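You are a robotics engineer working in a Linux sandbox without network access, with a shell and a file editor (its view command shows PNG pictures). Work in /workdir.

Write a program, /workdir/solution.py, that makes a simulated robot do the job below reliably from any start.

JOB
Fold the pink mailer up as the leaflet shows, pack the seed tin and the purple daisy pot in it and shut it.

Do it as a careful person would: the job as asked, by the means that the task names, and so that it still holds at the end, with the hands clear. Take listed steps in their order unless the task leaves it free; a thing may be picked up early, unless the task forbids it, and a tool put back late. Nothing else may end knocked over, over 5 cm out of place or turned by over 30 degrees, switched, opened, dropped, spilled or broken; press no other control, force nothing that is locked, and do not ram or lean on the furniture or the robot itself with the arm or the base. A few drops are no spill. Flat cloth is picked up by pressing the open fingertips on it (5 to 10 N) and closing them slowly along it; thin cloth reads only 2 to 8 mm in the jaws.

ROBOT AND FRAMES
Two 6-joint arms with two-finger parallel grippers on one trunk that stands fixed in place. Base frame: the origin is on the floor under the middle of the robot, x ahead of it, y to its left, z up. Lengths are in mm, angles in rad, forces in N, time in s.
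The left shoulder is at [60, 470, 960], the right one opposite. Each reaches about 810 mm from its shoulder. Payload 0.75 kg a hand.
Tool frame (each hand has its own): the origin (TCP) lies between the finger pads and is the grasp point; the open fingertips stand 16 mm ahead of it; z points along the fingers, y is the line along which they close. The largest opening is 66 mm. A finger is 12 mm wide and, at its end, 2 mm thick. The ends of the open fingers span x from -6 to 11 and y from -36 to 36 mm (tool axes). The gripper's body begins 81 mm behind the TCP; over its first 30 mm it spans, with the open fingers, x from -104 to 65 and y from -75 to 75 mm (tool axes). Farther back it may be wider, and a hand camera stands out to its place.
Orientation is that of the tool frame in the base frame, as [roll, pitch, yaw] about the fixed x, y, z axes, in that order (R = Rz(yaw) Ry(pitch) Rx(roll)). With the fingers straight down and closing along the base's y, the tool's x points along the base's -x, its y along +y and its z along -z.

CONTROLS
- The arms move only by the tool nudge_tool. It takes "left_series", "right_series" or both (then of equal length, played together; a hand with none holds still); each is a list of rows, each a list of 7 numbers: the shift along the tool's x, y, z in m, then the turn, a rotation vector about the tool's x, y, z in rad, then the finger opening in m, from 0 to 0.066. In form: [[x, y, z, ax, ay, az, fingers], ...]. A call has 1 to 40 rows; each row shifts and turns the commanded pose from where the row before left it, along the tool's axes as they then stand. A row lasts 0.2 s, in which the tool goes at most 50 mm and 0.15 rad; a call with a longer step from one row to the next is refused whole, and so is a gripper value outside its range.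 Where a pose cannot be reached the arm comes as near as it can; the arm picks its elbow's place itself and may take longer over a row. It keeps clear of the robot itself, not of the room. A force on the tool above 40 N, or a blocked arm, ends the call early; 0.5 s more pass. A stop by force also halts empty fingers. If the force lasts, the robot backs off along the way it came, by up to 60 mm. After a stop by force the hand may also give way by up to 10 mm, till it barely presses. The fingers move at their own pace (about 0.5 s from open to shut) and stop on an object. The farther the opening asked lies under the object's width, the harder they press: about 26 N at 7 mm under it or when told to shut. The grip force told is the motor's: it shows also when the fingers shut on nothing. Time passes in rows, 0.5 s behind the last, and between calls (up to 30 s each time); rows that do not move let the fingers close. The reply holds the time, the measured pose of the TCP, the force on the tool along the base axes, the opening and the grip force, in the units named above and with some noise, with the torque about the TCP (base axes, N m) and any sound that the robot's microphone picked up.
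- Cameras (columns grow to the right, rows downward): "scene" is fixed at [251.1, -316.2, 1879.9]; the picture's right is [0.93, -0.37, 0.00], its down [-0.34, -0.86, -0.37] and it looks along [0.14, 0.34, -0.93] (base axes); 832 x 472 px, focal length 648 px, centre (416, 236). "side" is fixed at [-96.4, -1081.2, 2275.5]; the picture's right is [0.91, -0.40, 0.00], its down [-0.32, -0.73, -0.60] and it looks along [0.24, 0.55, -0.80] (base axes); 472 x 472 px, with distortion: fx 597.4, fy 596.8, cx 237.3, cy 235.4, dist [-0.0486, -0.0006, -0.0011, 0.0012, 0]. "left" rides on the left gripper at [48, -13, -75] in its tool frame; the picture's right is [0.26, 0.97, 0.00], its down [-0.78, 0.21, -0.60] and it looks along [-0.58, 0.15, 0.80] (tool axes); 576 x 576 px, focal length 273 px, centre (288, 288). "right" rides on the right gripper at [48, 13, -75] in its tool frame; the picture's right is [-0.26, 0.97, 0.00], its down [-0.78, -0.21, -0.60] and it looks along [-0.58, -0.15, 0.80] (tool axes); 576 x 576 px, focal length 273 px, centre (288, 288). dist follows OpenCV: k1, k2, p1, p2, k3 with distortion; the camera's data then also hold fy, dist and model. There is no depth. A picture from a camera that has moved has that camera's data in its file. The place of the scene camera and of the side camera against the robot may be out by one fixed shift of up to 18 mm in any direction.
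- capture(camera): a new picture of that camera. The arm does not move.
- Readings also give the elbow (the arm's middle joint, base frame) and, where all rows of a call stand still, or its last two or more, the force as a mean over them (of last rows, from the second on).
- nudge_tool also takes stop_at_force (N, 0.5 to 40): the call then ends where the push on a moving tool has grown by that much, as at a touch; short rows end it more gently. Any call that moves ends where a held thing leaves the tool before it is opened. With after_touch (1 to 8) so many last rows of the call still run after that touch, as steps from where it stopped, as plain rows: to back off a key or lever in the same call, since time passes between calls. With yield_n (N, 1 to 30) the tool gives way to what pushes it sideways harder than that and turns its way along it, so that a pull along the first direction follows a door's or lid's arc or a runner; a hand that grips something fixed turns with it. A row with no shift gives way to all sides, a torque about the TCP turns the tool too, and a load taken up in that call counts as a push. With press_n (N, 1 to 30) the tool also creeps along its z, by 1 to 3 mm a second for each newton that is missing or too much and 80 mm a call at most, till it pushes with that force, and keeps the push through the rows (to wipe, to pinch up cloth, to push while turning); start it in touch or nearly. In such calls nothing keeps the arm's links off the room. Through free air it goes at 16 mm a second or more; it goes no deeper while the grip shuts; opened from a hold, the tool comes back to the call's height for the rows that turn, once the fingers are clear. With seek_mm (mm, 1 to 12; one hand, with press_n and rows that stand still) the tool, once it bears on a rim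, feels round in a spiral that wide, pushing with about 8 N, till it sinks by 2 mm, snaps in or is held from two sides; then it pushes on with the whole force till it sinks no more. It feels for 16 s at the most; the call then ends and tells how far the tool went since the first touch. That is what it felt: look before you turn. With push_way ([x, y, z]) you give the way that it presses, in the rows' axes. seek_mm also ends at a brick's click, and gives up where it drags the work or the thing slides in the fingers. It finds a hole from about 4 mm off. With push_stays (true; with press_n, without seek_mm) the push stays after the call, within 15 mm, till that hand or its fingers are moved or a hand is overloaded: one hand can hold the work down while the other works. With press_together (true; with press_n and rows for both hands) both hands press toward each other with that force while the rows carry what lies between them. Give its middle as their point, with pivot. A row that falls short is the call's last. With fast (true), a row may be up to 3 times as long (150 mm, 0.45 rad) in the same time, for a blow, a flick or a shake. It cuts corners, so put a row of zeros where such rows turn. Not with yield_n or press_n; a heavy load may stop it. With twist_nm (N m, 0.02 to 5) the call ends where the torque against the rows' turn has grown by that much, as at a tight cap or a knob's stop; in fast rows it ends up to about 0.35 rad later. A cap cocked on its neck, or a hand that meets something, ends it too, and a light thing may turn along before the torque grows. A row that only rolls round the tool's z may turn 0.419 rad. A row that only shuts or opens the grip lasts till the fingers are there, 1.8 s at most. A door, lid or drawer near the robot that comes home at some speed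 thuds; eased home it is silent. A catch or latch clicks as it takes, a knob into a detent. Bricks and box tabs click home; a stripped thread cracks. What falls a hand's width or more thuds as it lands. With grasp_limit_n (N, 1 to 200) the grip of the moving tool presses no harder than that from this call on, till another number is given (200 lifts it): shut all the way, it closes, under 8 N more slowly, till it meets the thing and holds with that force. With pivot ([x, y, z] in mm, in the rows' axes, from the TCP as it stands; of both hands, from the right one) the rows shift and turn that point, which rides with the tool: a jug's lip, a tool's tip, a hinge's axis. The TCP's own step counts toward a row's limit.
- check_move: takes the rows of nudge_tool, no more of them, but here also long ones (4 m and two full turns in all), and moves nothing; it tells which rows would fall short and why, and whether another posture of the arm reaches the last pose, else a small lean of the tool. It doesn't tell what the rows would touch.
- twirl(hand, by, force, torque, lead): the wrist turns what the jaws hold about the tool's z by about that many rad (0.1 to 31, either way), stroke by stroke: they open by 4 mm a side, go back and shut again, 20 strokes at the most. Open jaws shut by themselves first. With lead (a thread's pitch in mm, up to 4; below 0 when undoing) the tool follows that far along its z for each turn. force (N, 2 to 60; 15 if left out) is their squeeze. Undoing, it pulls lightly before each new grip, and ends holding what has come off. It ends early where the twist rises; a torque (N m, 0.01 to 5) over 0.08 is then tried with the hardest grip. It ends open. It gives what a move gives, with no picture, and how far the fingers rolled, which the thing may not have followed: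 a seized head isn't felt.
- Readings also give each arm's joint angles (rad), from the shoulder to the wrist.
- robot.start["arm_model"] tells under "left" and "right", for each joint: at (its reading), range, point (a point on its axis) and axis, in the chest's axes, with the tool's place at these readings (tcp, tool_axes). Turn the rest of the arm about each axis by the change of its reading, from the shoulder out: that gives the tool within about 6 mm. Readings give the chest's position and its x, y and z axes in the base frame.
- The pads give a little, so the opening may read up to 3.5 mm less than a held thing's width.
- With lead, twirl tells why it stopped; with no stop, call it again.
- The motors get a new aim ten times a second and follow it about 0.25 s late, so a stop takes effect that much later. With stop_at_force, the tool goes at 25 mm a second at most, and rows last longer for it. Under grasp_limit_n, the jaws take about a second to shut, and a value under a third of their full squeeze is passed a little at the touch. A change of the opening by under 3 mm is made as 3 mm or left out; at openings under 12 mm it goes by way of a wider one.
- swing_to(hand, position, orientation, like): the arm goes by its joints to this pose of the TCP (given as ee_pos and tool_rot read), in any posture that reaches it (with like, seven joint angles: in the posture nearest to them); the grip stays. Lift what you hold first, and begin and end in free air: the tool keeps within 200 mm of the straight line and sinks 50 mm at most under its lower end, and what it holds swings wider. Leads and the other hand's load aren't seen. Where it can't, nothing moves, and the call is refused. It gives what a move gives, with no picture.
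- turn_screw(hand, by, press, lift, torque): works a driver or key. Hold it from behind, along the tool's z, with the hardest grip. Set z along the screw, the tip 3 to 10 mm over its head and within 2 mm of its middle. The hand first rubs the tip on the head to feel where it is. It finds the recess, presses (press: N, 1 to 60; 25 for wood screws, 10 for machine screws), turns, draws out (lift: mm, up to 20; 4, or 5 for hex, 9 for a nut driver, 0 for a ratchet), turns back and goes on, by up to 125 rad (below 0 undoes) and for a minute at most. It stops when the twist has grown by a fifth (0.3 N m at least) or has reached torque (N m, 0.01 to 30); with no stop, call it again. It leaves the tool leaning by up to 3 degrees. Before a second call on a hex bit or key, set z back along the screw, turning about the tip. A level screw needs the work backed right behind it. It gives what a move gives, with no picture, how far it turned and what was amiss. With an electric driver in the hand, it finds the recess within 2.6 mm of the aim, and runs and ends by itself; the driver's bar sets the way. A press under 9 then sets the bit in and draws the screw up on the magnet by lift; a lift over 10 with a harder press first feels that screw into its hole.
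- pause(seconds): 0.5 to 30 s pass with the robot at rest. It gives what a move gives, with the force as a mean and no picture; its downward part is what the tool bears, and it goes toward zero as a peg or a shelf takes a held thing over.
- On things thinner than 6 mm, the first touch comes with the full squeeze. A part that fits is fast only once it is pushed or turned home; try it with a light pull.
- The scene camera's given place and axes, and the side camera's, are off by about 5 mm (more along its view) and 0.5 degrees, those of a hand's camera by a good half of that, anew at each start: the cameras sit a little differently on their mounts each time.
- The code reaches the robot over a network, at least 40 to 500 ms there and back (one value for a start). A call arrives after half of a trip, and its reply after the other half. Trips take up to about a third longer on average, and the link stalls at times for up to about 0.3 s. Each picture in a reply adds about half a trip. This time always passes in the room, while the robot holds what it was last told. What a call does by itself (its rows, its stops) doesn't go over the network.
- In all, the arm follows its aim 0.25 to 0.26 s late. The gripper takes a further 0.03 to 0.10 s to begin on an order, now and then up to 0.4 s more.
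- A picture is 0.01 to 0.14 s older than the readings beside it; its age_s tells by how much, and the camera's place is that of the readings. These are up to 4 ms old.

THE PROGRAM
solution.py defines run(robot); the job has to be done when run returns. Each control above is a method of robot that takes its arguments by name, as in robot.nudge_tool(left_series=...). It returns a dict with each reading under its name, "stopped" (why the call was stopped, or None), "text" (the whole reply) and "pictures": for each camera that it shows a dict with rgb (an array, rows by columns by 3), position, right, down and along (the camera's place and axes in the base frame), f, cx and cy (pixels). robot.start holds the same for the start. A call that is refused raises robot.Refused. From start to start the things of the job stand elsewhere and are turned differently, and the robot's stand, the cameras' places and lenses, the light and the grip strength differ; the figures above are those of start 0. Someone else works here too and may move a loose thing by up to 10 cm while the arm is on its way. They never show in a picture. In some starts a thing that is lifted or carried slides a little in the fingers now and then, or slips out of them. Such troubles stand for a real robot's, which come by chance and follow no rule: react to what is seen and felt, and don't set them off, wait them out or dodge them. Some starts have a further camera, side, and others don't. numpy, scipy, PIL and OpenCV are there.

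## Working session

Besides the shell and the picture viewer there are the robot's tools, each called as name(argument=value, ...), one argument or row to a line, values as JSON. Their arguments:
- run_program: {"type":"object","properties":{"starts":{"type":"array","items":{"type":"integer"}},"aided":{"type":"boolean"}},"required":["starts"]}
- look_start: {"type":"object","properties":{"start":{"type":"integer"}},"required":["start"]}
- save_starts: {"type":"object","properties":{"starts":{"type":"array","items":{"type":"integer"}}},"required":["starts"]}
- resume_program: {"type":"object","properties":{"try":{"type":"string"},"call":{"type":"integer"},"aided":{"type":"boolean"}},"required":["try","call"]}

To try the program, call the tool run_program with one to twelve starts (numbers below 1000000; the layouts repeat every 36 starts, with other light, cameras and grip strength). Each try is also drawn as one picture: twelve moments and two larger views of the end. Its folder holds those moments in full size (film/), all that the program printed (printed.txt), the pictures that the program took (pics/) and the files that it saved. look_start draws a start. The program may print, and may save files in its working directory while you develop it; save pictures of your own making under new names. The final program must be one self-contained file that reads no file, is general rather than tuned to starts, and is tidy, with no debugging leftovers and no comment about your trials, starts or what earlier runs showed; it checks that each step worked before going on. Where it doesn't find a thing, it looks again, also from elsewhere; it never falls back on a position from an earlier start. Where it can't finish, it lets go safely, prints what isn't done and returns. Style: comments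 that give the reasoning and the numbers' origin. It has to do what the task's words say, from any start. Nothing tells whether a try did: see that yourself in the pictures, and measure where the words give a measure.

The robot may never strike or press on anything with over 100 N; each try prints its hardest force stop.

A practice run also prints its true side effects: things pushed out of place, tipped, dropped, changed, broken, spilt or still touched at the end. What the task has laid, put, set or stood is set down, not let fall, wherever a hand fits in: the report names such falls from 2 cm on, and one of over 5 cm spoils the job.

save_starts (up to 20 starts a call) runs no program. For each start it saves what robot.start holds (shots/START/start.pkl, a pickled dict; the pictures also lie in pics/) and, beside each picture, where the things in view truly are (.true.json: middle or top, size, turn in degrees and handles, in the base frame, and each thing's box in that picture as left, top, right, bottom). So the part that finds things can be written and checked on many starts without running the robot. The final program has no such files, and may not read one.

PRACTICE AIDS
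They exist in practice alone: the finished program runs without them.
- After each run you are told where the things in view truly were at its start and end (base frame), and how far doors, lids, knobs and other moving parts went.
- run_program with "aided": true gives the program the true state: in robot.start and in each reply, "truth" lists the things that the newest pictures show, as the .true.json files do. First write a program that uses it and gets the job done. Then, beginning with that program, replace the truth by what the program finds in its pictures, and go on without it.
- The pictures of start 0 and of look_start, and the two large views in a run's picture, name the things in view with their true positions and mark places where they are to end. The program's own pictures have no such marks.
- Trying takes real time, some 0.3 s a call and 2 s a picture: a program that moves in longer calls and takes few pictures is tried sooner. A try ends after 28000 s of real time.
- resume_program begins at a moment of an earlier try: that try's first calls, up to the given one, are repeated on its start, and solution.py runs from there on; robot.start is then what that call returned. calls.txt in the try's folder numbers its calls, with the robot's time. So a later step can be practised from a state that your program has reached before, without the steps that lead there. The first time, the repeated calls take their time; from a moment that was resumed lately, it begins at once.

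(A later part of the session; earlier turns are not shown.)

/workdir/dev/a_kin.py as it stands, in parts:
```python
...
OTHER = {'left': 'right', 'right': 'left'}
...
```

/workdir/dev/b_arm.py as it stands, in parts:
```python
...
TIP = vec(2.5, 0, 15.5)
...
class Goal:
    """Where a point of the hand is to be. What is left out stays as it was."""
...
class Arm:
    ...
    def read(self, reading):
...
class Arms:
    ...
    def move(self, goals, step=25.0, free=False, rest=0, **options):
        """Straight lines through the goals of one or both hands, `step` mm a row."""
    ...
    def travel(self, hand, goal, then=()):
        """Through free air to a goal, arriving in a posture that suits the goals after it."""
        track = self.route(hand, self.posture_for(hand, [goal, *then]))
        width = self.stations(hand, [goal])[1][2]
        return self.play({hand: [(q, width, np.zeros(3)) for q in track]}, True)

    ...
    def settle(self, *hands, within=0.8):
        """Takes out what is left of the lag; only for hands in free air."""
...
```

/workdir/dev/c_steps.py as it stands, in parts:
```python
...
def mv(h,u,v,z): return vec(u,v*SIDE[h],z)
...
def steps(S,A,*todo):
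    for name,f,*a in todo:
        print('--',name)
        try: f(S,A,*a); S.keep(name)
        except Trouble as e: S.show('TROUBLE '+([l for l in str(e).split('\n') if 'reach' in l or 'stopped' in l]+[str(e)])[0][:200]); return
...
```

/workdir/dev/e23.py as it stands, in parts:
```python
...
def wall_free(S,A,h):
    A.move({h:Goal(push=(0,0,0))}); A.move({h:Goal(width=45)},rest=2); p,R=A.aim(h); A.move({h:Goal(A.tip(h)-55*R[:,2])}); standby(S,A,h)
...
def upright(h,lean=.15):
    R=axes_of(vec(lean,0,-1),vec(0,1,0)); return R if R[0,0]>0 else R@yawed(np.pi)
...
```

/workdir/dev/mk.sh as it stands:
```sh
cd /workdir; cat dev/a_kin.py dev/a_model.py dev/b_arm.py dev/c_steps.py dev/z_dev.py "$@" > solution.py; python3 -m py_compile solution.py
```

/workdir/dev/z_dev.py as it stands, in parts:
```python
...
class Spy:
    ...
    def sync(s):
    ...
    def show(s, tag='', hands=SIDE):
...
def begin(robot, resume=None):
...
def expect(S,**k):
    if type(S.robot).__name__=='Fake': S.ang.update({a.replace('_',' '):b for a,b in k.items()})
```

```bash
cd /workdir; cat dev/e23.py
```

```text
def standby(S,A,h):
    if A.arm[h].push.any(): let_go(A,h,85)
    A.travel(h,Goal(mv(h,-30,215,150),mp(h,-90,60,0),TIP,OPEN))
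def front2(S,A):
    S.watch=['front']; v=-62; side_hold(S,A,Rr,F=26); a0=S.ang['front']; d=min(15,64.2*np.sin(np.radians(a0))-2)
    def W(a,F=0,off=0):
        w=np.interp(a,[90,120,150],[66,30,3]); R=pointing(0,np.interp(a,[90,150],[80,68]),-90)
        u,z=arc(a,64.2 if a<80 else 64.2-d,1.4+off); p=vec(-54-u,v,z+1.4)+(d*R[:,2] if a<80 else 0)
        fu,fz=arc(a,-F); return Goal(p,R,pad_tip(1,w),w,(-fu,0,fz) if a<90 else (0,0,-F))
    g=W(a0); A.travel(L,Goal(g.point+(-10,0,50),g.axes,g.tip,g.width),[g,W(150)]); A.move({L:Goal(g.point+(-10,0,0))},free=True); A.settle(L)
    A.move({L:[W(a0,2)]+[W(a,4) for a in np.linspace(a0+4,60,6)]},step=5); S.show('60',[L])
    A.move({L:[W(70,3),W(79,2),W(90)]}); S.show('90',[L])
    A.move({L:[W(a,(a-90)/9) for a in range(100,141,10)]}); S.show('140',[L])
    A.move({L:W(156,12)},step=5); S.show('156',[L])
    A.move({L:[W(a,(a-90)/9) for a in range(140,89,-10)]+[W(79,0,6),Goal((-80,v,95))]}); S.show('done',[L]); expect(S,front=88); standby(S,A,L); let_go(A,Rr); S.show('end',[L]); S.sync()
def sweep(S,A,h,wall):
    su=1 if wall=='back' else -1; nm=f'{h} {wall} ear'; base=dict(S.ang); S.watch=[nm,wall]
    def E(a,off=4,s=42):
        return Goal(on_panel(nm,{**base,nm:a},su*(54+12),(80+s)*SIDE[h],-off),mp(h,-90-su*np.interp(a,[0,110],[30,-5]),40,0),TIP,0)
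    g=E(base[nm],22); A.travel(h,Goal(g.point+mv(h,0,25,15),g.axes,TIP,0),[E(a) for a in(0,50,110)]); A.move({h:g},free=True); A.settle(h)
    for a in(10,25,45,70,95,120): A.move({h:E(a)},step=6); S.show(f'{a}',[h])
    A.move({h:[E(a) for a in(100,80,60,45)]+[E(45,14)]}); S.show('off',[h]); p,R=A.aim(h); A.move({h:Goal(A.tip(h)-40*R[:,2])}); expect(S,**{nm:60}); S.sync()
def wall_hold(S,A,h,F=16,angle=88):
    R=mp(h,-90,68,180); c=vec(2.5,0,0)
    def P(a,r=45): return on_panel('front',{'front':a},-54-r,32*SIDE[h])
    a=S.ang['front']; A.travel(h,Goal(P(a)-50*R[:,2],R,c,50),[Goal(P(angle))]); A.move({h:Goal(P(a))},free=True)
    A.move({h:Goal(P(angle),width=8)},step=3); A.move({h:Goal(width=0)},rest=2); A.move({h:Goal(push=(0,0,-F))}); S.show('held',[h]); S.sync()
def wall_free(S,A,h):
    A.move({h:Goal(push=(0,0,0))}); A.move({h:Goal(width=45)},rest=2); p,R=A.aim(h); A.move({h:Goal(A.tip(h)-55*R[:,2])}); standby(S,A,h)
def nudge_side(S,A,h):
    S.watch=[h+' outer',h+' top',h+' inner']
    def W(t,F=8):
        p=chain_point(h,0,t,63.8)-(0,0,1.4); return Goal(p,push=F*unit(chain_point(h,0,t,0)-chain_point(h,0,t,60)))
    G=[W(a) for a in (3,6,12,18,26,34,42,50,58,66)]
    friction_lift(S,A,h,mv(h,SIDE_U,218.9,0),mv(h,0,1,0),mp(h,-90,80,-90),G); A.move({h:G}); S.show('66',[h])
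    A.move({h:[W(66,0),Goal(W(66).point+mv(h,0,30,8))]}); S.show('off',[h]); expect(S,**{h+' top':10,h+' inner':10})
def side_axes(h,D):
    s=SIDE[h]; D=np.radians(D); z=vec(-.1,-s*np.cos(D),-np.sin(D)); up=vec(0,-s*np.sin(D),np.cos(D)); R=axes_of(z,up)
    return (R,1) if R[0,0]>0 else (axes_of(z,-up),-1)
def on_inner(h,o,top,inner,r,off): return on_panel(h+' inner',{h+' outer':o,h+' top':top,h+' inner':inner},SIDE_U,(155.1+r)*SIDE[h],-off)
def raise_side(S,A,h):
    o0,p0,t0=(S.ang[f'{h} {k}'] for k in('outer','top','inner')); S.watch=[h+' outer',h+' top',h+' inner']; R,y=side_axes(h,50)
    d=min(20,(on_inner(h,o0,p0,t0,63.8,0)[2]-4)/np.sin(np.radians(72)))
    def G(o,t,back=0):
        if o+t<72: p=on_inner(h,o,p0,t-p0,63.8,1.4+back)+d*R[:,2]-(2+.42*d)*y*R[:,1]
        else: p=on_inner(h,o,p0,t-p0,63.8-d,3+back)
        return Goal(p,R,pad_tip(y,0),0)
    t=p0+t0+14; way=[G(o,t) for o in np.linspace(o0,90,10)]; g=G(o0,p0+t0); p=g.point+mv(h,0,14,0)
    A.travel(h,Goal(p-40*R[:,2],R,g.tip,0),way); A.move({h:Goal(p)},free=True); A.settle(h); A.move({h:g},step=6)
    A.move({h:way}); S.show('up',[h]); A.move({h:way[-2:4:-1]+[G(35,t-10,15)]}); S.show('off',[h]); expect(S,**{h+' outer':46})
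def roll(S,A,h):
    s=SIDE[h]; o0,p0,t0=(S.ang[f'{h} {k}'] for k in('outer','top','inner')); S.watch=[h+' outer',h+' top',h+' inner']
    def G(o,top,inner,r,back=0):
        t=top+inner; D=np.interp(o+t,[75,130,180,270],[38,48,50,87]); R,y=side_axes(h,D)
        p=on_inner(h,o,top,inner,r,np.interp(o+t,[72,130,270],[3.4,2.4,1.4])+back)
        w=np.clip((84.8+np.interp(t,[60,110],[10,0])-s*p[1])/np.sin(np.radians(D)),20 if t<150 else 0,OPEN)
        return Goal(p,R,pad_tip(y,w),w)
    up=[G(o,p0,t0+3,14) for o in np.linspace(o0,91,5)]
    way=[(91,25,38,15),(91,45,42,17),(91,65,46,20),(90,80,52,24),(90,88,62,29),(90,90,76,35),(90,90,88,40)]
    g=G(o0,p0,t0,14,12); A.travel(h,Goal(g.point-30*g.axes[:,2],g.axes,g.tip,g.width),up+[G(*x) for x in way]); A.move({h:g},free=True); A.settle(h)
    A.move({h:up},step=10); S.show('up',[h]); S.keep('up')
    for x in way: A.move({h:G(*x)},step=6); S.show(str(x),[h])
    A.move({h:Goal(width=0,tip=TIP)},rest=4); S.show('shut',[h]); S.keep('shut')
    A.move({h:Goal(width=24)},rest=3); S.show('open',[h]); A.move({h:Goal(A.tip(h)+(0,0,70))}); S.show('off',[h]); standby(S,A,h)
def regrip(S,A,h): standby(S,A,h); wall_hold(S,A,h)
def wing_at(h,th,la,om,w=None,beta=20,at=(165,100),push=None):
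    Q,t=panel_poses({'back':th,'lid':la,h+' wing':om})[h+' wing']
    return Goal(Q@vec(at[0],at[1]*SIDE[h],0)+t,Q@mp(h,-90-beta,0,-90),vec(2.5,0,0),w,push)
def right_back(S,A,h):
    S.watch=['back','front','left top','left inner']; th,la,om=S.ang['back'],S.ang['lid'],S.ang[h+' wing']
    g=wing_at(h,th,la,om,45); A.travel(h,Goal(g.point-55*g.axes[:,2],g.axes,g.tip,45),[g,wing_at(h,92,0,0)]); A.move({h:g},free=True); A.move({h:Goal(width=0)},rest=3); S.show('wing')
    for a in(82,86,90,92): A.move({h:wing_at(h,a,0,0)},step=4); S.show(f'back{a}')
def free(S,A):
    A.move({L:Goal(width=0,push=(0,0,-6))},grasp_limit_n=5,rest=3); S.show('light',[L]); wall_free(S,A,Rr); S.show('free')
def down(S,A):
    for w,F in((0,10),(0,16),(0,24)):
        A.move({L:Goal(width=w,push=(0,0,-F))},rest=3); S.show(f'w{w} F{F}',[L])
    A.move({L:Goal(width=0)},rest=3,grasp_limit_n=200); S.show('hard',[L])
    A.move({L:Goal(width=24,push=(0,0,0))},rest=3); S.show('open',[L])
def holder(S,A):
    standby(S,A,L); hold(A,Rr,(-10,-45),mp(Rr,-90,50,0),22); S.sync()
def raise_side(S,A,h):
    S.watch=[h+' outer',h+' top',h+' inner']; t0=S.ang[h+' top']+S.ang[h+' inner']; d=min(17,63.8*np.sin(np.radians(t0))-3); R=mp(h,-90,80,-90); y=SIDE[h]
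    def W(t,F=0):
        w=np.interp(t,[50,78],[50,10]); return Goal(on_inner(h,0,0,t,63.8,1.4)+d*R[:,2],R,pad_tip(y,w),w,F*unit(on_inner(h,0,0,t,0,0)-on_inner(h,0,0,t,60,0)))
    def P(o,t): return Goal(on_inner(h,o,0,t-o,63.8-d,0),mp(h,-90,t,-90),TIP,0)
    g=W(t0); A.move({h:[Goal(g.point+mv(h,0,16,30),R,g.tip,g.width),Goal(g.point+mv(h,0,12,0))]},free=True)
    A.move({h:[W(t0,2)]+[W(t,3) for t in np.linspace(t0+4,60,6)]+[W(70,1),W(79)]},step=6); S.show('79',[h])
    A.move({h:Goal(width=0,tip=TIP)},rest=2); S.show('pinch',[h])
    A.move({h:[P(o,np.interp(o,[0,60,88],[80,90,108])) for o in np.linspace(0,88,12)]}); S.show('up',[h])
    A.move({h:[P(70,95),P(50,80)]}); A.move({h:Goal(width=30)},rest=2); p,R=A.aim(h); A.move({h:Goal(A.tip(h)-35*R[:,2])}); S.show('off',[h]); expect(S,**{h+' outer':46})
def cap(S,A,h,D=30):
    s=SIDE[h]; o0,p0,t0=(S.ang[f'{h} {k}'] for k in('outer','top','inner')); S.watch=[h+' outer',h+' top',h+' inner','back','front']; R,y=side_axes(h,D)
    def G(o,top,lift=0,F=0):
        c=on_inner(h,o,top,0,0,0); n=y*R[:,1]; p=c+(1.4+lift)*n+9*R[:,2]
        a=np.radians(o); out=vec(0,s*np.sin(a),-np.cos(a)); w=np.clip(((p-vec(0,83.4*s,1.4))@out-1.8)/(n@out),10,OPEN)
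        return Goal(p,R,pad_tip(y,w),w,(0,0,-F))
    g=G(o0,p0,22); way=[G(o,p0,np.interp(o,[o0,80,90],[22,16,8])) for o in np.linspace(o0,90,6)]
    A.travel(h,Goal(g.point-40*R[:,2],R,g.tip,g.width),way); A.move({h:g},free=True); A.settle(h)
    A.move({h:way},step=8); S.show('up',[h])
    for top,F in((30,0),(45,0),(60,2),(75,4),(90,6),(90,12),(90,20)): A.move({h:G(90,top,0,F)},step=3); S.show(f'{top} {F}',[h])
def tuck_in(S,A,h):
    o=OTHER[h]; s=SIDE[h]; wall_free(S,A,o); S.show('free')
    R=side_axes(o,52)[0]; A.travel(o,Goal(vec(-10,-5*s,75),R,TIP,0),[Goal(vec(-10,74*s,18))]); A.move({o:Goal(vec(-10,25*s,25))},free=True); S.show('in',[o])
    for v,z,F in((50,20,0),(62,17,0),(70,16,0),(74,16,2),(74,16,8)): A.move({o:Goal(vec(-10,v*s,z),push=(0,F*s,0))},step=5); S.show(f'v{v}')
    A.move({o:[Goal(vec(-10,45*s,25),push=(0,0,0)),Goal(vec(-10,10*s,75))]}); S.show('out',[o])
def earsH(S,A,h):
    standby(S,A,h); floor_hold(S,A,OTHER[h],-25*SIDE[h]); sweep(S,A,h,'back'); pinch_over(S,A,h,f'{h} back ear',(54+30,79.85*SIDE[h]),22,26)
    sweep(S,A,h,'front'); pinch_over(S,A,h,f'{h} front ear',(-54-30,79.85*SIDE[h]),22,26); standby(S,A,h)
def wing_hold(S,A,h,F=6,angle=86):
    S.watch=['back']; th,la,om=S.ang['back'],S.ang['lid'],S.ang[h+' wing']
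    g=wing_at(h,th,la,om,45); A.travel(h,Goal(g.point-55*g.axes[:,2],g.axes,g.tip,45),[g,wing_at(h,92,0,0)]); A.move({h:g},free=True)
    A.move({h:wing_at(h,angle,0,0,8)},step=3); A.move({h:Goal(width=0)},rest=2); A.move({h:Goal(push=(0,0,-F))}); S.show('held',[h]); S.sync()
def ear(S,A,h,wall): pinch_over(S,A,h,f'{h} {wall} ear',((1 if wall=='back' else -1)*(54+30),79.85*SIDE[h]),22,26)
def earsR(S,A):
    standby(S,A,Rr); wing_hold(S,A,L); ear(S,A,Rr,'back'); wall_free(S,A,L); wall_hold(S,A,L); ear(S,A,Rr,'front')
def leaning(h,D,lean=.05):
    s=SIDE[h]; D=np.radians(D); z=vec(lean,-s*np.cos(D),-np.sin(D)); up=vec(0,-s*np.sin(D),np.cos(D)); R=axes_of(z,up)
    return (R,1) if R[0,0]>0 else (axes_of(z,-up),-1)
def nudge_side(S,A,h):
    S.watch=[h+' outer',h+' top',h+' inner']; R,y=leaning(h,80)
    def W(t,F=8):
        p=chain_point(h,0,t,63.8)-(0,0,1.4); return Goal(p,push=F*unit(chain_point(h,0,t,0)-chain_point(h,0,t,60)))
    G=[W(a) for a in (3,6,12,18,26,34,42,50,58,66)]; edge=mv(h,SIDE_U,218.9,0); out=mv(h,0,1,0)
    A.travel(h,Goal(edge+9*out+(0,0,45),R,pad_tip(-y),OPEN),[Goal(edge)]+G); A.move({h:Goal(edge+9*out+(0,0,6))},free=True); A.settle(h)
    A.move({h:[Goal(edge+6*out),Goal(push=(0,0,-10))]},step=3); S.show('table',[h]); z=vec(0,0,A.tip(h)[2])
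    A.move({h:[Goal(edge+6*out+z,push=(0,0,-6)),Goal(edge+z,push=-11*out+(0,0,-6))]},step=3); S.show('edge',[h])
    A.move({h:G}); S.show('66',[h])
    A.move({h:[W(66,0),Goal(W(66).point+mv(h,0,30,8))]}); S.show('off',[h]); expect(S,**{h+' top':1,h+' inner':26})
def raise_side(S,A,h):
    S.watch=[h+' outer',h+' top',h+' inner']; t0=S.ang[h+' top']+S.ang[h+' inner']; d=min(17,63.8*np.sin(np.radians(t0))-3); R,y=leaning(h,80); y=-y
    def W(t,F=0):
        w=np.interp(t,[50,78],[50,10]); return Goal(on_inner(h,0,0,t,63.8,1.4)+d*R[:,2],R,pad_tip(y,w),w,F*unit(on_inner(h,0,0,t,0,0)-on_inner(h,0,0,t,60,0)))
    def P(o,t): return Goal(on_inner(h,o,0,t-o,63.8-d,0),leaning(h,t)[0],TIP,0)
    g=W(t0); A.move({h:[Goal(g.point+mv(h,0,16,30),R,g.tip,g.width),Goal(g.point+mv(h,0,12,0))]},free=True)
    A.move({h:[W(t0,2)]+[W(t,3) for t in np.linspace(t0+4,60,6)]+[W(70,1),W(79)]},step=6); S.show('79',[h])
    A.move({h:Goal(width=0,tip=TIP)},rest=2); S.show('pinch',[h])
    A.move({h:[P(o,np.interp(o,[0,82],[80,88])) for o in np.linspace(0,82,12)]}); S.show('up',[h])
    A.move({h:[P(65,80),P(45,70)]}); A.move({h:Goal(width=30)},rest=2); p,R=A.aim(h); A.move({h:Goal(A.tip(h)-35*R[:,2])}); S.show('off',[h]); expect(S,**{h+' outer':43})
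def upright(h,lean=.15):
    R=axes_of(vec(lean,0,-1),vec(0,1,0)); return R if R[0,0]>0 else R@yawed(np.pi)
def clamp(S,A,h):
    S.watch=['back','front',h+' back ear',h+' front ear']; R=upright(h); o=OTHER[h]
    A.travel(h,Goal(mv(h,2,76,90),R,TIP,36),[Goal(mv(h,5,80,2))]); A.move({h:Goal(mv(h,14,77,16))},free=True); A.settle(h); S.show('over',[h])
    A.move({h:Goal(mv(h,14,79.85,16),width=0)},grasp_limit_n=3,rest=6); S.show('light',[h])
    A.move({h:Goal(mv(h,5,79.85,8))},step=3); S.show('slid',[h])
    A.move({h:[Goal(mv(h,5,79.85,2.5)),Goal(push=(0,0,-6))]},step=3); S.show('down',[h])
    A.move({h:Goal(push=(0,0,-18))},grasp_limit_n=200,rest=2); S.show('hard',[h])
    wall_free(S,A,o); S.show('free',[h]); S.sync(); expect(S,back=90,front=90)
def cap(S,A,h,D=30,u=15):
    s=SIDE[h]; o0,p0,t0=(S.ang[f'{h} {k}'] for k in('outer','top','inner')); S.watch=[h+' outer',h+' top',h+' inner','back','front']; R=mp(h,-72,D,0)
    def G(o,off=4): p=on_inner(h,o,p0,t0,8,off); return Goal((u,*p[1:]),R,TIP,0)
    way=[G(o) for o in np.linspace(o0,90,6)]; g=G(o0,14)
    A.travel(h,Goal(g.point-30*R[:,2],R,TIP,0),way); A.move({h:g},free=True); A.settle(h)
    A.move({h:way},step=8); S.show('up',[h])
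    for v,z,F in((80,80,0),(75,78,0),(69,75,2),(64,71,4),(64,70,8),(64,70,14)): A.move({h:Goal(mv(h,u,v,z),push=mv(h,0,-F/4,-F))},step=3); S.show(f'{v} {F}',[h])
def unclamp(S,A,h):
    A.move({h:Goal(push=(0,0,0))}); A.move({h:Goal(width=14)},rest=2); A.move({h:Goal(A.tip(h)-85*A.aim(h)[1][:,2])}); S.show('free')
def tuck_in(S,A,h,u=-22):
    o=OTHER[h]; s=SIDE[h]; R=side_axes(o,52)[0]
    def G(a,F=0): v,z=arc(a,46,-4); return Goal(mv(h,u,76.5-v,66.2-z),R,TIP,0,mv(h,0,F,0))
    G=lambda a,F=0:Goal(mv(h,u,76.5-46*np.cos(np.radians(a))-3.5*np.sin(np.radians(a)),66.2-46*np.sin(np.radians(a))+5*np.cos(np.radians(a))),R,TIP,0,mv(h,0,F,0))
    A.travel(o,Goal(mv(h,u,15,95),R,TIP,0),[G(90)]); A.move({o:[G(a) for a in(0,20,40,55)]},free=True); S.show('in')
    for a,F in((70,0),(80,0),(86,0),(90,0),(90,3),(90,8)): A.move({o:G(a,F)},step=5); S.show(f'a{a} {F}')
    A.move({o:[G(70),G(45),Goal(mv(h,u,15,95))]}); S.show('out',[o]); let_go(A,h); S.show('off',[h])

def need(S,name,lo,hi):
    if type(S.robot).__name__!='Fake' and name not in S.stale and not lo<=S.ang[name]<=hi: raise Trouble(f'{name} is {S.ang[name]}')
def earsR(S,A):
    earsH(S,A,Rr); need(S,'right back ear',90,110); need(S,'right front ear',90,110)
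def lid_back(S,A,h):
    need(S,'back',86,93); need(S,'front',86,93); S.watch=['lid',h+' wing']; th,la,om=S.ang['back'],S.ang['lid'],S.ang[h+' wing']
    g=wing_at(h,th,la,om,45); A.travel(h,Goal(g.point-55*g.axes[:,2],g.axes,g.tip,45),[g,wing_at(h,90,-34,-10)]); A.move({h:g},free=True); A.move({h:Goal(width=0)},rest=2)
    A.move({h:[wing_at(h,90,a,-14) for a in(-8,-16,-24,-34)]}); S.show('bent',[h]); A.move({h:[wing_at(h,90,a,-3) for a in(-24,-14)]})
    A.move({h:Goal(width=45)},rest=2); p,R=A.aim(h); A.move({h:Goal(A.tip(h)-55*R[:,2])}); S.show('off',[h]); expect(S,lid=-12,left_wing=0)
def tilted(A,o,p,R,deg):
    s=SIDE[o]; Q=turn((-s*np.radians(deg),0,0)); c=vec(0,83.4*s,0); return Goal(c+Q@(p-c),Q@R,TIP,None,(0,0,0))
def cap(S,A,h,u=15):
    s=SIDE[h]; o=OTHER[h]; S.watch=[h+' outer',h+' top',h+' inner']; p0,R0=A.aim(o); p0=p0+R0@TIP
    def G(a):
        R=mp(h,-78,np.interp(a,[40,90],[38,30]),0); c,n=np.cos(np.radians(a)),np.sin(np.radians(a))
        if a<=60: return Goal(mv(h,u,83.4+135.5*c-34*.5+4*.87,1.4+135.5*n-34*.87-4*.5),R,TIP,0)
        r=np.interp(a,[60,90],[101.5,80]); return Goal(mv(h,u,83.4+r*c+4*n,1.4+r*n-4*c),R,TIP,0)
    R=mp(h,-78,38,0); A.travel(h,Goal(mv(h,u,240,30),R,TIP,0),[G(a) for a in(20,60,90)]); A.move({h:Goal(mv(h,u,232,9))},free=True); A.settle(h)
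    A.move({o:tilted(A,o,p0,R0,10)},step=6); S.show('tilt')
    A.move({h:Goal(mv(h,u,203,9))},step=8); S.show('under',[h]); A.move({h:G(24)},step=8); S.show('lifted',[h])
    A.move({o:[tilted(A,o,p0,R0,0),Goal(push=(0,0,-14))],h:[G(30),G(36)]},step=6); S.show('level')
    A.move({h:[G(a) for a in(44,52,60)]}); S.show('60',[h]); A.move({h:[G(a) for a in(68,76,84,90)]}); S.show('90',[h]); need(S,h+' outer',70,95)
    for v,z,F in((80,80,0),(75,78,0),(69,75,2),(64,71,4),(64,70,8),(64,70,14)): A.move({h:Goal(mv(h,u,v,z),push=mv(h,0,-F/4,-F))},step=3); S.show(f'{v} {F}',[h])
    need(S,h+' top',70,120)
def run(robot):
    S,A=begin(robot,'033_start21/earsL')
    steps(S,A,('earsR',earsR),('hold',regrip,L),('clamp',clamp,Rr),('lid',lid_back,L),('cap',cap,L),('unclamp',unclamp,Rr),('in',tuck_in,L))
```

```bash
cd /workdir; ls runs | tail -5; ls runs/042_start21 runs/042_start21/film; cat runs/042_start21/out.txt | tail -40; cat dev/viz.py; cat dev/fake.py
```

```text
038_start21
039_start21
040_start21
041_start21
042_start21
runs/042_start21:
calls.txt
clamp.pkl
earsR.pkl
film
film.png
hold.pkl
out.txt
printed.txt
solution.py
trace.pkl

runs/042_start21/film:
00_344s.png
01_364s.png
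02_364s.png
03_383s.png
04_404s.png
05_404s.png
06_428s.png
07_428s.png
08_452s.png
09_483s.png
10_483s.png
11_508s.png
-- earsR
157 10 |r [  58.1 -125.    14.5] e[ 4.8 -3.   0.7] F[11  4 -5] box[0 0 2] 0 0 front=62 back=77 LFE=104 LBE=103 LW=8 RT=1 RFE=-1 RBE=7
158 25 |r [  49.1 -123.5   16.9] e[ 6.4 -3.8  0.7] F[11  4 -6] box[0 0 2] 0 0 RBE=18
159 45 |r [  38.4 -117.8   19.5] e[ 8.1 -5.4  0.5] F[ 9  2 -5] box[-1  0  1] 0 0 RBE=34
160 70 |r [  26.7 -103.6   21.1] e[ 7.4 -5.6 -0.3] F[ 8  3 -5] box[-1  0  2] 0 0 back=78 RBE=59
161 95 |r [ 19.8 -84.6  21.5] e[ 4.5 -4.4 -0.8] F[ 8  2 -5] box[-1  1  2] 0 0 LBE=104 RBE=88
162 120 |r [ 18.5 -67.8  20.6] e[-0.6 -5.6 -0.9] F[-5 -5  2] box[-1  1  1] 0 0 back=77 LFE=105 RBE=111
163 off |r [  34.3 -121.1   18.2] e[-2.8 -1.5  0.8] F[-6 -3  4] box[-1  1  1] 0 0 RBE=56
167 90 |r [ 42.2 -87.4  36.2] e[ 5.  -5.2  0.2] F[-4 -4  2] w32.0 box[0 1 1] 0 0 RBE=82
168 120 |r [ 42.7 -75.1  34.5] e[ 3.5 -5.2 -1. ] F[-7 -5  4] w27.2 box[1 1 1] 0 0 back=74 LBE=103 RBE=111
169 154 |r [ 54.2 -65.8  31.4] e[ 6.  -6.5 -2.1] F[-7 -5  4] w14.8 box[1 1 1] 0 0 back=69 lid=-1 LBE=101 RBE=147
170 shut |r [ 61.  -65.1  29.9] e[ 5.9 -5.7 -2. ] F[-3 -6  4] w4.0 box[1 1 1] 1 0 back=76 lid=0 RBE=172
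171 off |r [  39.5 -104.4   35.8] e[ 2.3  0.4 -0.1] F[ 7  4 -5] w31.1 box[1 1 1] 1 0 back=74 RBE=95
178 10 |r [ -59.  -121.6   12.2] e[-2.4  0.5 -1.4] F[-3 -2 -6] box[1 1 1] 1 0 RFE=12
179 25 |r [ -48.7 -119.6   17.9] e[-1.7  0.2 -0.8] F[-4 -3 -3] box[1 1 1] 1 0 RFE=25
180 45 |r [ -36.2 -110.9   25.4] e[-0.5  1.5  0.9] F[-5 -4  2] box[1 1 1] 1 0 RFE=46
181 70 |r [-25.1 -97.7  30.3] e[0.6 0.4 0.6] F[-5 -4  3] box[1 1 1] 1 0 RFE=71
182 95 |r [-21.9 -79.6  33.1] e[0.1 0.5 1.4] F[-5 -5  2] box[1 1 1] 1 0 RFE=96
183 120 |r [-23.1 -62.4  30.9] e[ 2.3 -0.1  1. ] F[-5 -5  3] box[1 1 1] 1 0 RFE=119
184 off |r [ -40.2 -116.6   22.8] e[1.7 2.9 1.5] F[ 4  3 -7] box[1 1 1] 1 0 RFE=60
188 90 |r [-45.4 -83.   38.8] e[ 1.2 -0.8 -0.3] F[-3 -4  3] w32.0 box[0 0 1] 0 0 RFE=90
189 120 |r [-45.8 -72.7  36.6] e[ 2.6 -2.8 -1.6] F[-4 -5  3] w27.2 box[0 0 1] 0 0 RFE=112
190 154 |r [-55.5 -62.4  30.3] e[ 1.1 -3.1 -3.6] F[-5 -6  2] w13.3 box[1 1 1] 0 0 front=63 LFE=104 RFE=152
191 shut |r [-63.5 -60.9  25.4] e[-0.6 -1.6 -5.2] F[-6 -9  5] w4.9 box[2 2 1] 1 0 LFE=103 RFE=172
192 off |r [ -45.8 -103.8   40.5] e[0.8 1.1 1.4] F[ 3  3 -6] w32.0 box[2 2 1] 1 0 front=62 LFE=101 RFE=101
CHECKPOINT earsR 194
-- hold
201 held |l [-55.   32.5  44.8] e[ 0.6  0.5 -1.6] F[-2  0 15] w1.8 box[-3  0  2] -1 0 front=90
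CHECKPOINT hold 201
-- clamp
206 over |r [ 14.1 -75.5  16.7] e[0.1 1.5 0.7] F[ 7  9 -3] w36.0 box[0 0 2] 0 0
207 light |r [ 14.1 -79.   15.5] e[ 0.1  0.8 -0.5] F[ 4  7 -3] w9.2 box[0 0 2] 0 0 RFE=98 RBE=94
208 slid |r [ 11.6 -81.   11.5] e[ 6.6 -1.1  3.5] F[ 8 10  0] w2.9 box[0 0 2] 0 0 back=80 RFE=91 RBE=88
209 down |r [  6.9 -80.5   1.2] e[ 1.9 -0.7 -1.3] F[2 1 7] w3.1 box[0 0 1] 0 0 back=90 lid=-2 RFE=90 RBE=89 RW=-2
210 hard |r [  6.8 -80.4   0.8] e[ 1.8 -0.5 -1.7] F[ 1 -1 14] w2.0 box[0 0 1] 0 0
214 free |r [  6.6 -80.5   0.9] e[ 1.6 -0.7 -1.6] F[ 2  1 15] w2.0 box[0 0 1] 0 0 front=75
CHECKPOINT clamp 214
-- lid
214 TROUBLE front is 74.9 |l [-30.1 214.4 148.5] e[ 0.4 -0.5 -1.5] F[ 3 -1 -2] |r [  7.1 -80.4   0.9] e[ 1.6 -0.7 -1.6] F[ 2  1 15] w2.0 box[0 0 1] 1 0
"""viz.py trace.pkl out.png idx...   draws states and lists contacts"""
import sys, pickle
exec(open('/workdir/dev/a_kin.py').read()); rv=turn
exec(open('/workdir/dev/a_model.py').read())
from scipy.spatial import ConvexHull
def boxpts(x,y,z): return np.array([[a,b,c] for a in x for b in y for c in z],float)
def hand_parts(h,w):
    P={}
    for s in(1,-1):
        st=[(16,-1.5,6.5,2),(0,-7,11,8.5),(-20,-17,18,18.5),(-50,-30,29,29),(-70,-30,29,29)]
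        pts=np.array([[x,s*(w/2+y),z] for z,x0,x1,t in st for x in(x0,x1) for y in(0,t)],float)
        P['tip%+d'%s]=pts[:8]; P['fing%+d'%s]=pts[4:]
    P['rail']=boxpts((-22,22),(-76,76),(-95,-70)); P['body']=boxpts((-32,32),(-42,42),(-210,-95))
    P['cam']=boxpts((22,58),(-13*SIDE[h]-11,-13*SIDE[h]+11),(-95,-70)); P['d405']=boxpts((-125,-32),(-23,23),(-130,-88))
    return P
def panel_pts(step=3):
    S={}
    for n,(_,_,_,poly) in PANELS.items():
        a=np.array(poly,'f4'); g=np.mgrid[a[:,0].min():a[:,0].max():step,a[:,1].min():a[:,1].max():step].reshape(2,-1).T
        g=[p for p in g if cv2.pointPolygonTest(a,(float(p[0]),float(p[1])),False)>=0]
        for p,q in zip(a,np.roll(a,-1,0)): g+=list(np.linspace(p,q,int(np.linalg.norm(q-p)/1.5)+2))
        S[n]=np.c_[np.array(g),np.zeros(len(g))]
    return S
PP=panel_pts()
def placed(st):
    Rb,tb=np.eye(3),vec(0,0,0)
    if st.get('box'):
        ax,o=st['frame']; Rb=ax.T@yawed(np.radians(st['box'][1])); tb=ax.T@(st['box'][0]-o); tb[2]=0
    return {n:(Rb@Q,Rb@t+tb) for n,(Q,t) in panel_poses(st['ang']).items()}
def contacts(st,within=3):
    out=[]; poses=placed(st); H={}
    for h,(p,R,w) in st['hands'].items():
        for k,pts in hand_parts(h,w).items():
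            X=pts@R.T+p; eq=ConvexHull(X).equations; H[h,k]=(X,eq)
            if X[:,2].min()<within and not k.startswith('tip'): out.append(f'{h[0]}.{k}-table {X[:,2].min():.0f}')
            ax,o=st['frame']; B=X@ax.T+o; d=np.maximum(B[:,0]-160,B[:,2]-830).min()
            if d<15: out.append(f'{h[0]}.{k}-platform {d:.0f}')
            for n,(Q,t) in poses.items():
                Y=PP[n]@Q.T+t; d=(Y@eq[:,:3].T+eq[:,3]).max(1); i=d.argmin()
                if d[i]-1.4<within: out.append(f'{h[0]}.{k}-{n} {d[i]-1.4:.0f}')
    for (h,k),(X,eq) in H.items():
        for (h2,k2),(X2,eq2) in H.items():
            if h=='left' and h2=='right':
                d=max((X2@eq[:,:3].T+eq[:,3]).min(0).max(),(X@eq2[:,:3].T+eq2[:,3]).min(0).max())
                if d<15: out.append(f'l.{k}-r.{k2} {d:.0f}')
    return out
def draw(st,az,el,size=330,scale=.75,centre=(0,0,80)):
    V=pointing(az,el); V=np.column_stack([-V[:,1],V[:,0],V[:,2]]); im=np.full((size,size,3),255,np.uint8); Z=np.full((size,size),1e9); yy,xx=np.mgrid[:size,:size]
    def face(X,col,edge=True):
        Y=(X-centre)@V*scale; Y[:,:2]+=size/2; n=np.cross(Y[1]-Y[0],Y[2]-Y[0]); n/=np.linalg.norm(n)+1e-9
        m=np.zeros((size,size),np.uint8); P=np.round(Y[:,:2]*8).astype('i4'); cv2.fillPoly(m,[P],1,shift=3)
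        if edge: cv2.polylines(m,[P],True,2,shift=3)
        i=np.nonzero(m); d=np.clip(Y[0,2]-((xx[i]-Y[0,0])*n[0]+(yy[i]-Y[0,1])*n[1])/(n[2] if abs(n[2])>1e-3 else 1e-3),Y[:,2].min(),Y[:,2].max())
        k=d<Z[i]; i=(i[0][k],i[1][k]); Z[i]=d[k]; im[i]=np.where((m[i]==2)[:,None],60,np.array(col)*(.55+.45*abs(n@unit((.3,.5,.8)))))
    for n,(Q,t) in placed(st).items(): face(np.c_[PANELS[n][3],np.zeros(len(PANELS[n][3]))]@Q.T+t,(120,200,255) if 'ear' in n else (200,180,255))
    for h,(p,R,w) in st['hands'].items():
        for k,pts in hand_parts(h,w).items():
            X=pts@R.T+p
            for s in ConvexHull(X).simplices: face(X[s],(230,150,90) if h=='left' else (110,200,110),False)
    cv2.putText(im,f"{st.get('n','')} {st['tag']}",(2,12),0,.45,(0,0,0),1); return im
if __name__=='__main__':
    T=pickle.load(open(sys.argv[1],'rb')); a=sys.argv[2:]
    idx=[i for i,s in enumerate(T) if not a or str(s['n']) in a]
    for i in idx: print(T[i]['n'],T[i]['tag'],*contacts(T[i]),sep='; ')
    if a: cv2.imwrite('/workdir/tmp/a.png',np.vstack([np.hstack([draw(T[i],*v) for i in idx]) for v in((0,10),(-90,10),(0,89))]))
"""dry run: checks reach only"""
import pickle,sys,os
os.chdir('/workdir/tmp'); exec(open('/workdir/solution.py').read())
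class Fake:
    class Refused(Exception): pass
    def __init__(s,n):
        s.start=pickle.load(open(f'/workdir/shots/{n}/start.pkl','rb')); s.start['truth']=__import__('json').load(open(f'/workdir/shots/{n}/pics/000_scene.true.json'))['things']; s.r=dict(s.start); del s.r['truth']; s.start['truth']=[t for t in s.start['truth'] if 'mailer' not in t['name']]; s.r['text']=''; s.r['stopped']=None; s.n=0; s.rows=0
    def put(s,h,p,R,q,w):
        m,_=joint_lag(h,q); a=A_[0].arm[h]; q2=a.aim-a.offset if w is not None else q; p,R=forward(h,q2)
        s.r.update({h+'_ee_pos':p,h+'_tool_rot':Rotation.from_matrix(R).as_euler('xyz'),h+'_joint angles':np.insert(q2,2,0)})
        if w is not None: s.r[h+'_width']=w
    def swing_to(s,hand,position,orientation,**k):
        p,R=np.array(position),Rotation.from_euler('xyz',orientation).as_matrix(); s.put(hand,p,R,nearest_posture(hand,p,R,np.delete(s.r[hand+'_joint angles'],2)),None); return dict(s.r)
    def nudge_tool(s,**k):
        s.n+=1; s.rows+=max(len(k.get(h+'_series',[])) for h in SIDE)
        for h in SIDE:
            for r in k.get(h+'_series',[]): assert np.linalg.norm(r[:3])<=.05 and np.linalg.norm(r[3:6])<=.15,r
            if h+'_series' in k: s.put(h,None,None,A_[0].arm[h].q_told,r[6]*1000)
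        return dict(s.r)
    def capture(s,camera): return dict(s.r,pictures=s.start['pictures'])
    def pause(s,**k): return dict(s.r)
A_=[]; _init=Arms.__init__
def init(s,r): _init(s,r); A_.append(s)
Arms.__init__=init; _row=Arm.command_for
def row(s,q,*a):
    if abs(q-s.aim).max()>.3: builtins.print('JUMP',s.hand,f.n,s.aim,q)
    return _row(s,q,*a)
Arm.command_for=row; Arm.learn=lambda *a:None
f=Fake(int(sys.argv[1])); run(f); builtins.print('dry ok',f.n,f.rows*.2+f.n*.7)
```

View /workdir/start0/pics/000_scene.png

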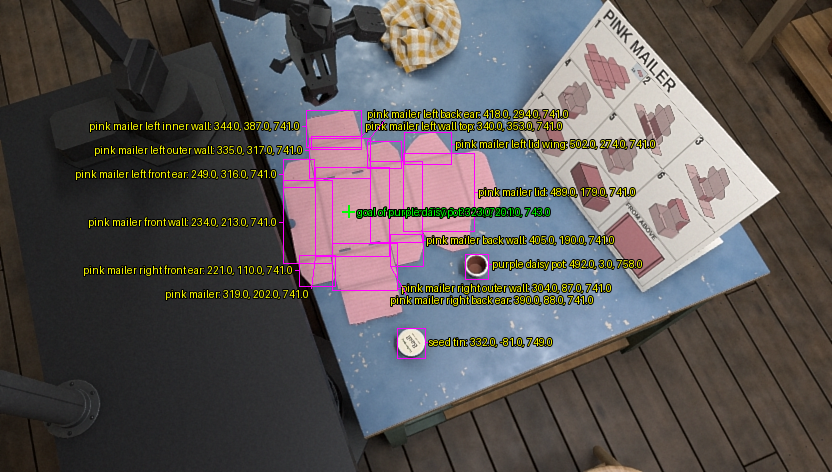

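View /workdir/runs/042_start21/film.png

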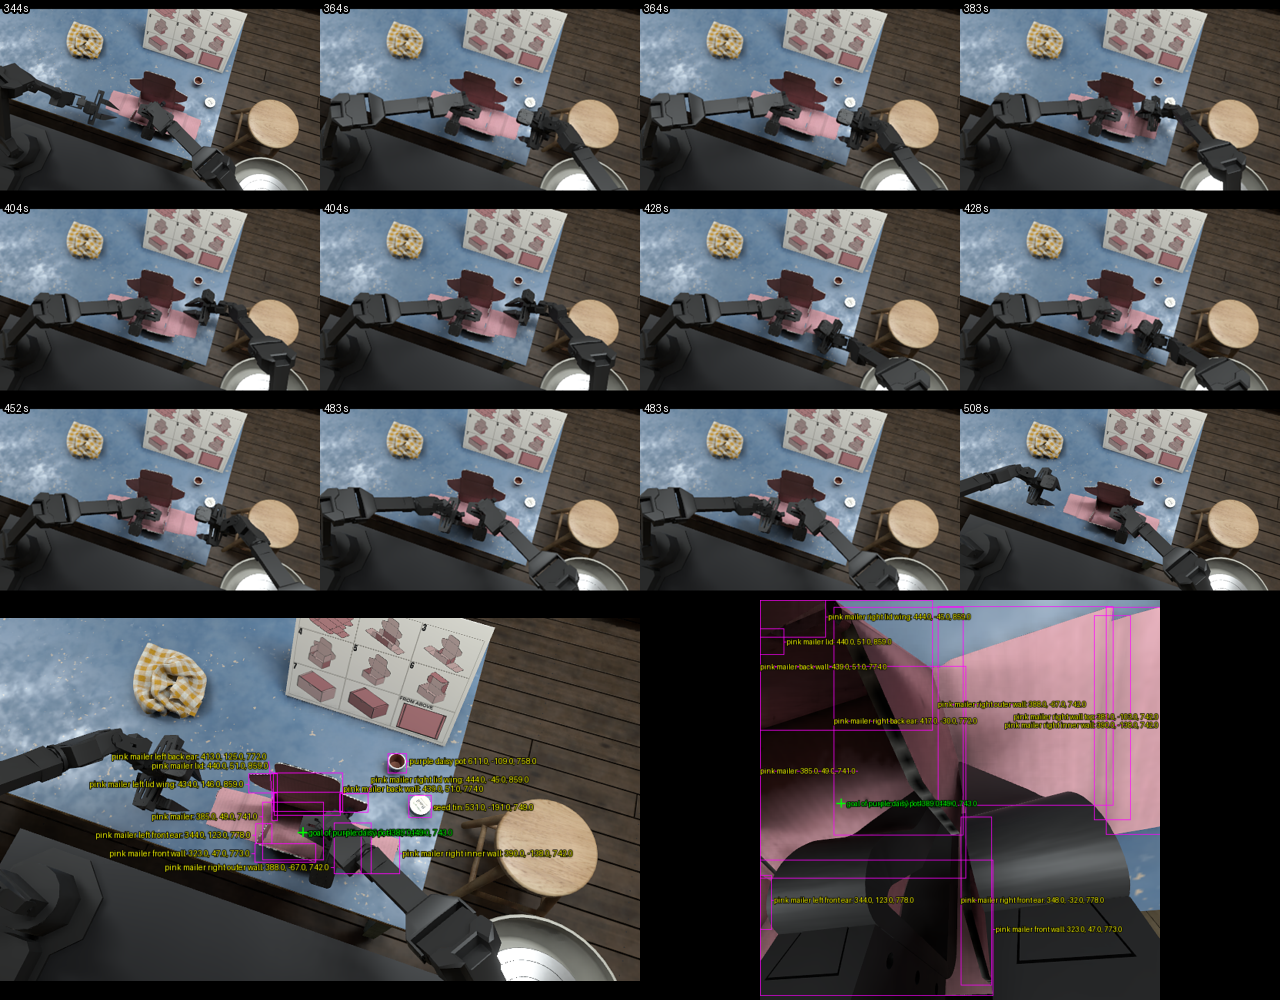

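```bash
cd /workdir; python3 - <<'E'
s=open('dev/e23.py').read()
s=s[:s.index('def run(robot):')]
s+='''
def clamp(S,A,h):
    S.watch=['back','front',h+' back ear',h+' front ear']; R=upright(h,.42); o=OTHER[h]
    A.travel(h,Goal(mv(h,-8,76,92),R,TIP,36),[Goal(mv(h,5,80,2))]); A.move({h:Goal(mv(h,12,77,21))},free=True); A.settle(h); S.show('over',[h])
    A.move({h:Goal(mv(h,12,79.85,21),width=0)},grasp_limit_n=3,rest=6); S.show('light',[h])
    A.move({h:Goal(mv(h,7,79.85,8))},step=3); S.show('slid',[h])
    A.move({h:[Goal(mv(h,6,79.85,2.5)),Goal(push=(0,0,-6))]},step=3); S.show('down',[h])
    A.move({h:Goal(push=(0,0,-16))},grasp_limit_n=200,rest=2); S.show('hard',[h])
    wall_free(S,A,o); S.show('free',[h]); S.sync(); expect(S,back=90,front=90)
def run(robot):
    S,A=begin(robot,'042_start21/hold')
    steps(S,A,('clamp',clamp,Rr),('lid',lid_back,L),('cap',cap,L),('unclamp',unclamp,Rr),('in',tuck_in,L))
'''
open('dev/e24.py','w').write(s)
E
sh dev/mk.sh dev/e24.py; python3 dev/fake.py 21; python3 dev/viz.py tmp/trace.pkl | cut -c1-220
```

```text
dry ok 46 90.0
204; over
205; light; r.tip+1-right back ear 2; r.fing+1-right front ear 1; r.fing+1-right back ear 3; r.tip-1-right front ear 0; r.tip-1-right back ear -4; r.fing-1-right front ear -10; r.fing-1-right back ear -2
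206; slid; r.tip+1-floor 3; r.tip+1-right outer 3; r.tip+1-right back ear 2; r.fing+1-front 1; r.fing+1-right front ear -1; r.fing+1-right back ear 3; r.tip-1-floor 3; r.tip-1-right outer 3; r.tip-1-right front ear -1; r
207; down; r.tip+1-floor -2; r.tip+1-right outer -1; r.tip+1-right back ear 2; r.fing+1-front -1; r.fing+1-right front ear -1; r.fing+1-right back ear 3; r.tip-1-floor -1; r.tip-1-right outer 2; r.tip-1-right front ear -
208; hard; r.tip+1-floor -2; r.tip+1-right outer -1; r.tip+1-right back ear 2; r.fing+1-front -1; r.fing+1-right front ear -1; r.fing+1-right back ear 3; r.tip-1-floor -1; r.tip-1-right outer 2; r.tip-1-right front ear -
212; free; r.tip+1-floor -2; r.tip+1-right outer -1; r.tip+1-right back ear 2; r.fing+1-front -1; r.fing+1-right front ear -1; r.fing+1-right back ear 3; r.tip-1-floor -1; r.tip-1-right outer 2; r.tip-1-right front ear -
216; bent; r.tip+1-floor -2; r.tip+1-right outer -1; r.tip+1-right back ear 2; r.fing+1-front -1; r.fing+1-right front ear -1; r.fing+1-right back ear 2; r.tip-1-floor -1; r.tip-1-right outer 2; r.tip-1-right front ear -
219; off; r.tip+1-floor -2; r.tip+1-right outer -1; r.tip+1-right back ear 2; r.fing+1-front -1; r.fing+1-right front ear -1; r.fing+1-right back ear 2; r.tip-1-floor -1; r.tip-1-right outer 2; r.tip-1-right front ear -1
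222; tilt; r.tip+1-floor -2; r.tip+1-right outer -1; r.tip+1-right back ear 3; r.tip-1-floor -1; r.tip-1-right outer 2; r.tip-1-right front ear 1; r.tip-1-right back ear -2; r.fing-1-front -2; r.fing-1-right front ear -1
223; under; l.tip+1-left inner 2; l.tip-1-left inner 2; r.tip+1-floor -2; r.tip+1-right outer -1; r.tip+1-right back ear 3; r.tip-1-floor -1; r.tip-1-right outer 2; r.tip-1-right front ear 1; r.tip-1-right back ear -2; r
224; lifted; r.tip+1-floor -2; r.tip+1-right outer -1; r.tip+1-right back ear 3; r.tip-1-floor -1; r.tip-1-right outer 2; r.tip-1-right front ear 1; r.tip-1-right back ear -2; r.fing-1-front -2; r.fing-1-right front ear 
225; level; r.tip+1-floor -2; r.tip+1-right outer -1; r.tip+1-right back ear 2; r.fing+1-front -1; r.fing+1-right front ear -1; r.fing+1-right back ear 2; r.tip-1-floor -1; r.tip-1-right outer 2; r.tip-1-right front ear 
226; 60; r.tip+1-floor -2; r.tip+1-right outer -1; r.tip+1-right back ear 2; r.fing+1-front -1; r.fing+1-right front ear -1; r.fing+1-right back ear 2; r.tip-1-floor -1; r.tip-1-right outer 2; r.tip-1-right front ear -1;
227; 90; r.tip+1-floor -2; r.tip+1-right outer -1; r.tip+1-right back ear 2; r.fing+1-front -1; r.fing+1-right front ear -1; r.fing+1-right back ear 2; r.tip-1-floor -1; r.tip-1-right outer 2; r.tip-1-right front ear -1;
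228; 80 0; r.tip+1-floor -2; r.tip+1-right outer -1; r.tip+1-right back ear 2; r.fing+1-front -1; r.fing+1-right front ear -1; r.fing+1-right back ear 2; r.tip-1-floor -1; r.tip-1-right outer 2; r.tip-1-right front ear -
229; 75 0; r.tip+1-floor -2; r.tip+1-right outer -1; r.tip+1-right back ear 2; r.fing+1-front -1; r.fing+1-right front ear -1; r.fing+1-right back ear 2; r.tip-1-floor -1; r.tip-1-right outer 2; r.tip-1-right front ear -
230; 69 2; r.tip+1-floor -2; r.tip+1-right outer -1; r.tip+1-right back ear 2; r.fing+1-front -1; r.fing+1-right front ear -1; r.fing+1-right back ear 2; r.tip-1-floor -1; r.tip-1-right outer 2; r.tip-1-right front ear -
231; 64 4; r.tip+1-floor -2; r.tip+1-right outer -1; r.tip+1-right back ear 2; r.fing+1-front -1; r.fing+1-right front ear -1; r.fing+1-right back ear 2; r.tip-1-floor -1; r.tip-1-right outer 2; r.tip-1-right front ear -
232; 64 8; r.tip+1-floor -2; r.tip+1-right outer -1; r.tip+1-right back ear 2; r.fing+1-front -1; r.fing+1-right front ear -1; r.fing+1-right back ear 2; r.tip-1-floor -1; r.tip-1-right outer 2; r.tip-1-right front ear -
233; 64 14; r.tip+1-floor -2; r.tip+1-right outer -1; r.tip+1-right back ear 2; r.fing+1-front -1; r.fing+1-right front ear -1; r.fing+1-right back ear 2; r.tip-1-floor -1; r.tip-1-right outer 2; r.tip-1-right front ear 
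236; free
239; in; r.rail-right front ear -0
240; a70 0; l.tip-1-r.fing-1 12
241; a80 0; l.tip+1-r.fing-1 11; l.tip-1-r.fing-1 6
242; a86 0; r.tip+1-left front ear 1; r.tip-1-left front ear -0; r.fing-1-left front ear 2; l.tip+1-r.fing-1 9; l.tip-1-r.fing-1 3
243; a90 0; r.tip+1-left front ear -1; r.tip-1-left front ear -3; r.fing-1-left front ear -0; l.tip+1-r.fing-1 8; l.fing+1-r.fing-1 14; l.fing+1-r.rail 15; l.tip-1-r.fing-1 2; l.fing-1-r.fing-1 12; l.fing-1-r.rail 15
244; a90 3; r.tip+1-left front ear -1; r.tip-1-left front ear -3; r.fing-1-left front ear -0; l.tip+1-r.fing-1 8; l.fing+1-r.fing-1 14; l.fing+1-r.rail 15; l.tip-1-r.fing-1 2; l.fing-1-r.fing-1 12; l.fing-1-r.rail 15
245; a90 8; r.tip+1-left front ear -1; r.tip-1-left front ear -3; r.fing-1-left front ear -0; l.tip+1-r.fing-1 8; l.fing+1-r.fing-1 14; l.fing+1-r.rail 15; l.tip-1-r.fing-1 2; l.fing-1-r.fing-1 12; l.fing-1-r.rail 15
246; out
247; off
```

```bash
cd /workdir; sed -i 's/R=upright(h,.42); o=OTHER/R=upright(h,.36); o=OTHER/' dev/e24.py; sh dev/mk.sh dev/e24.py
```

```text
(no output)
```

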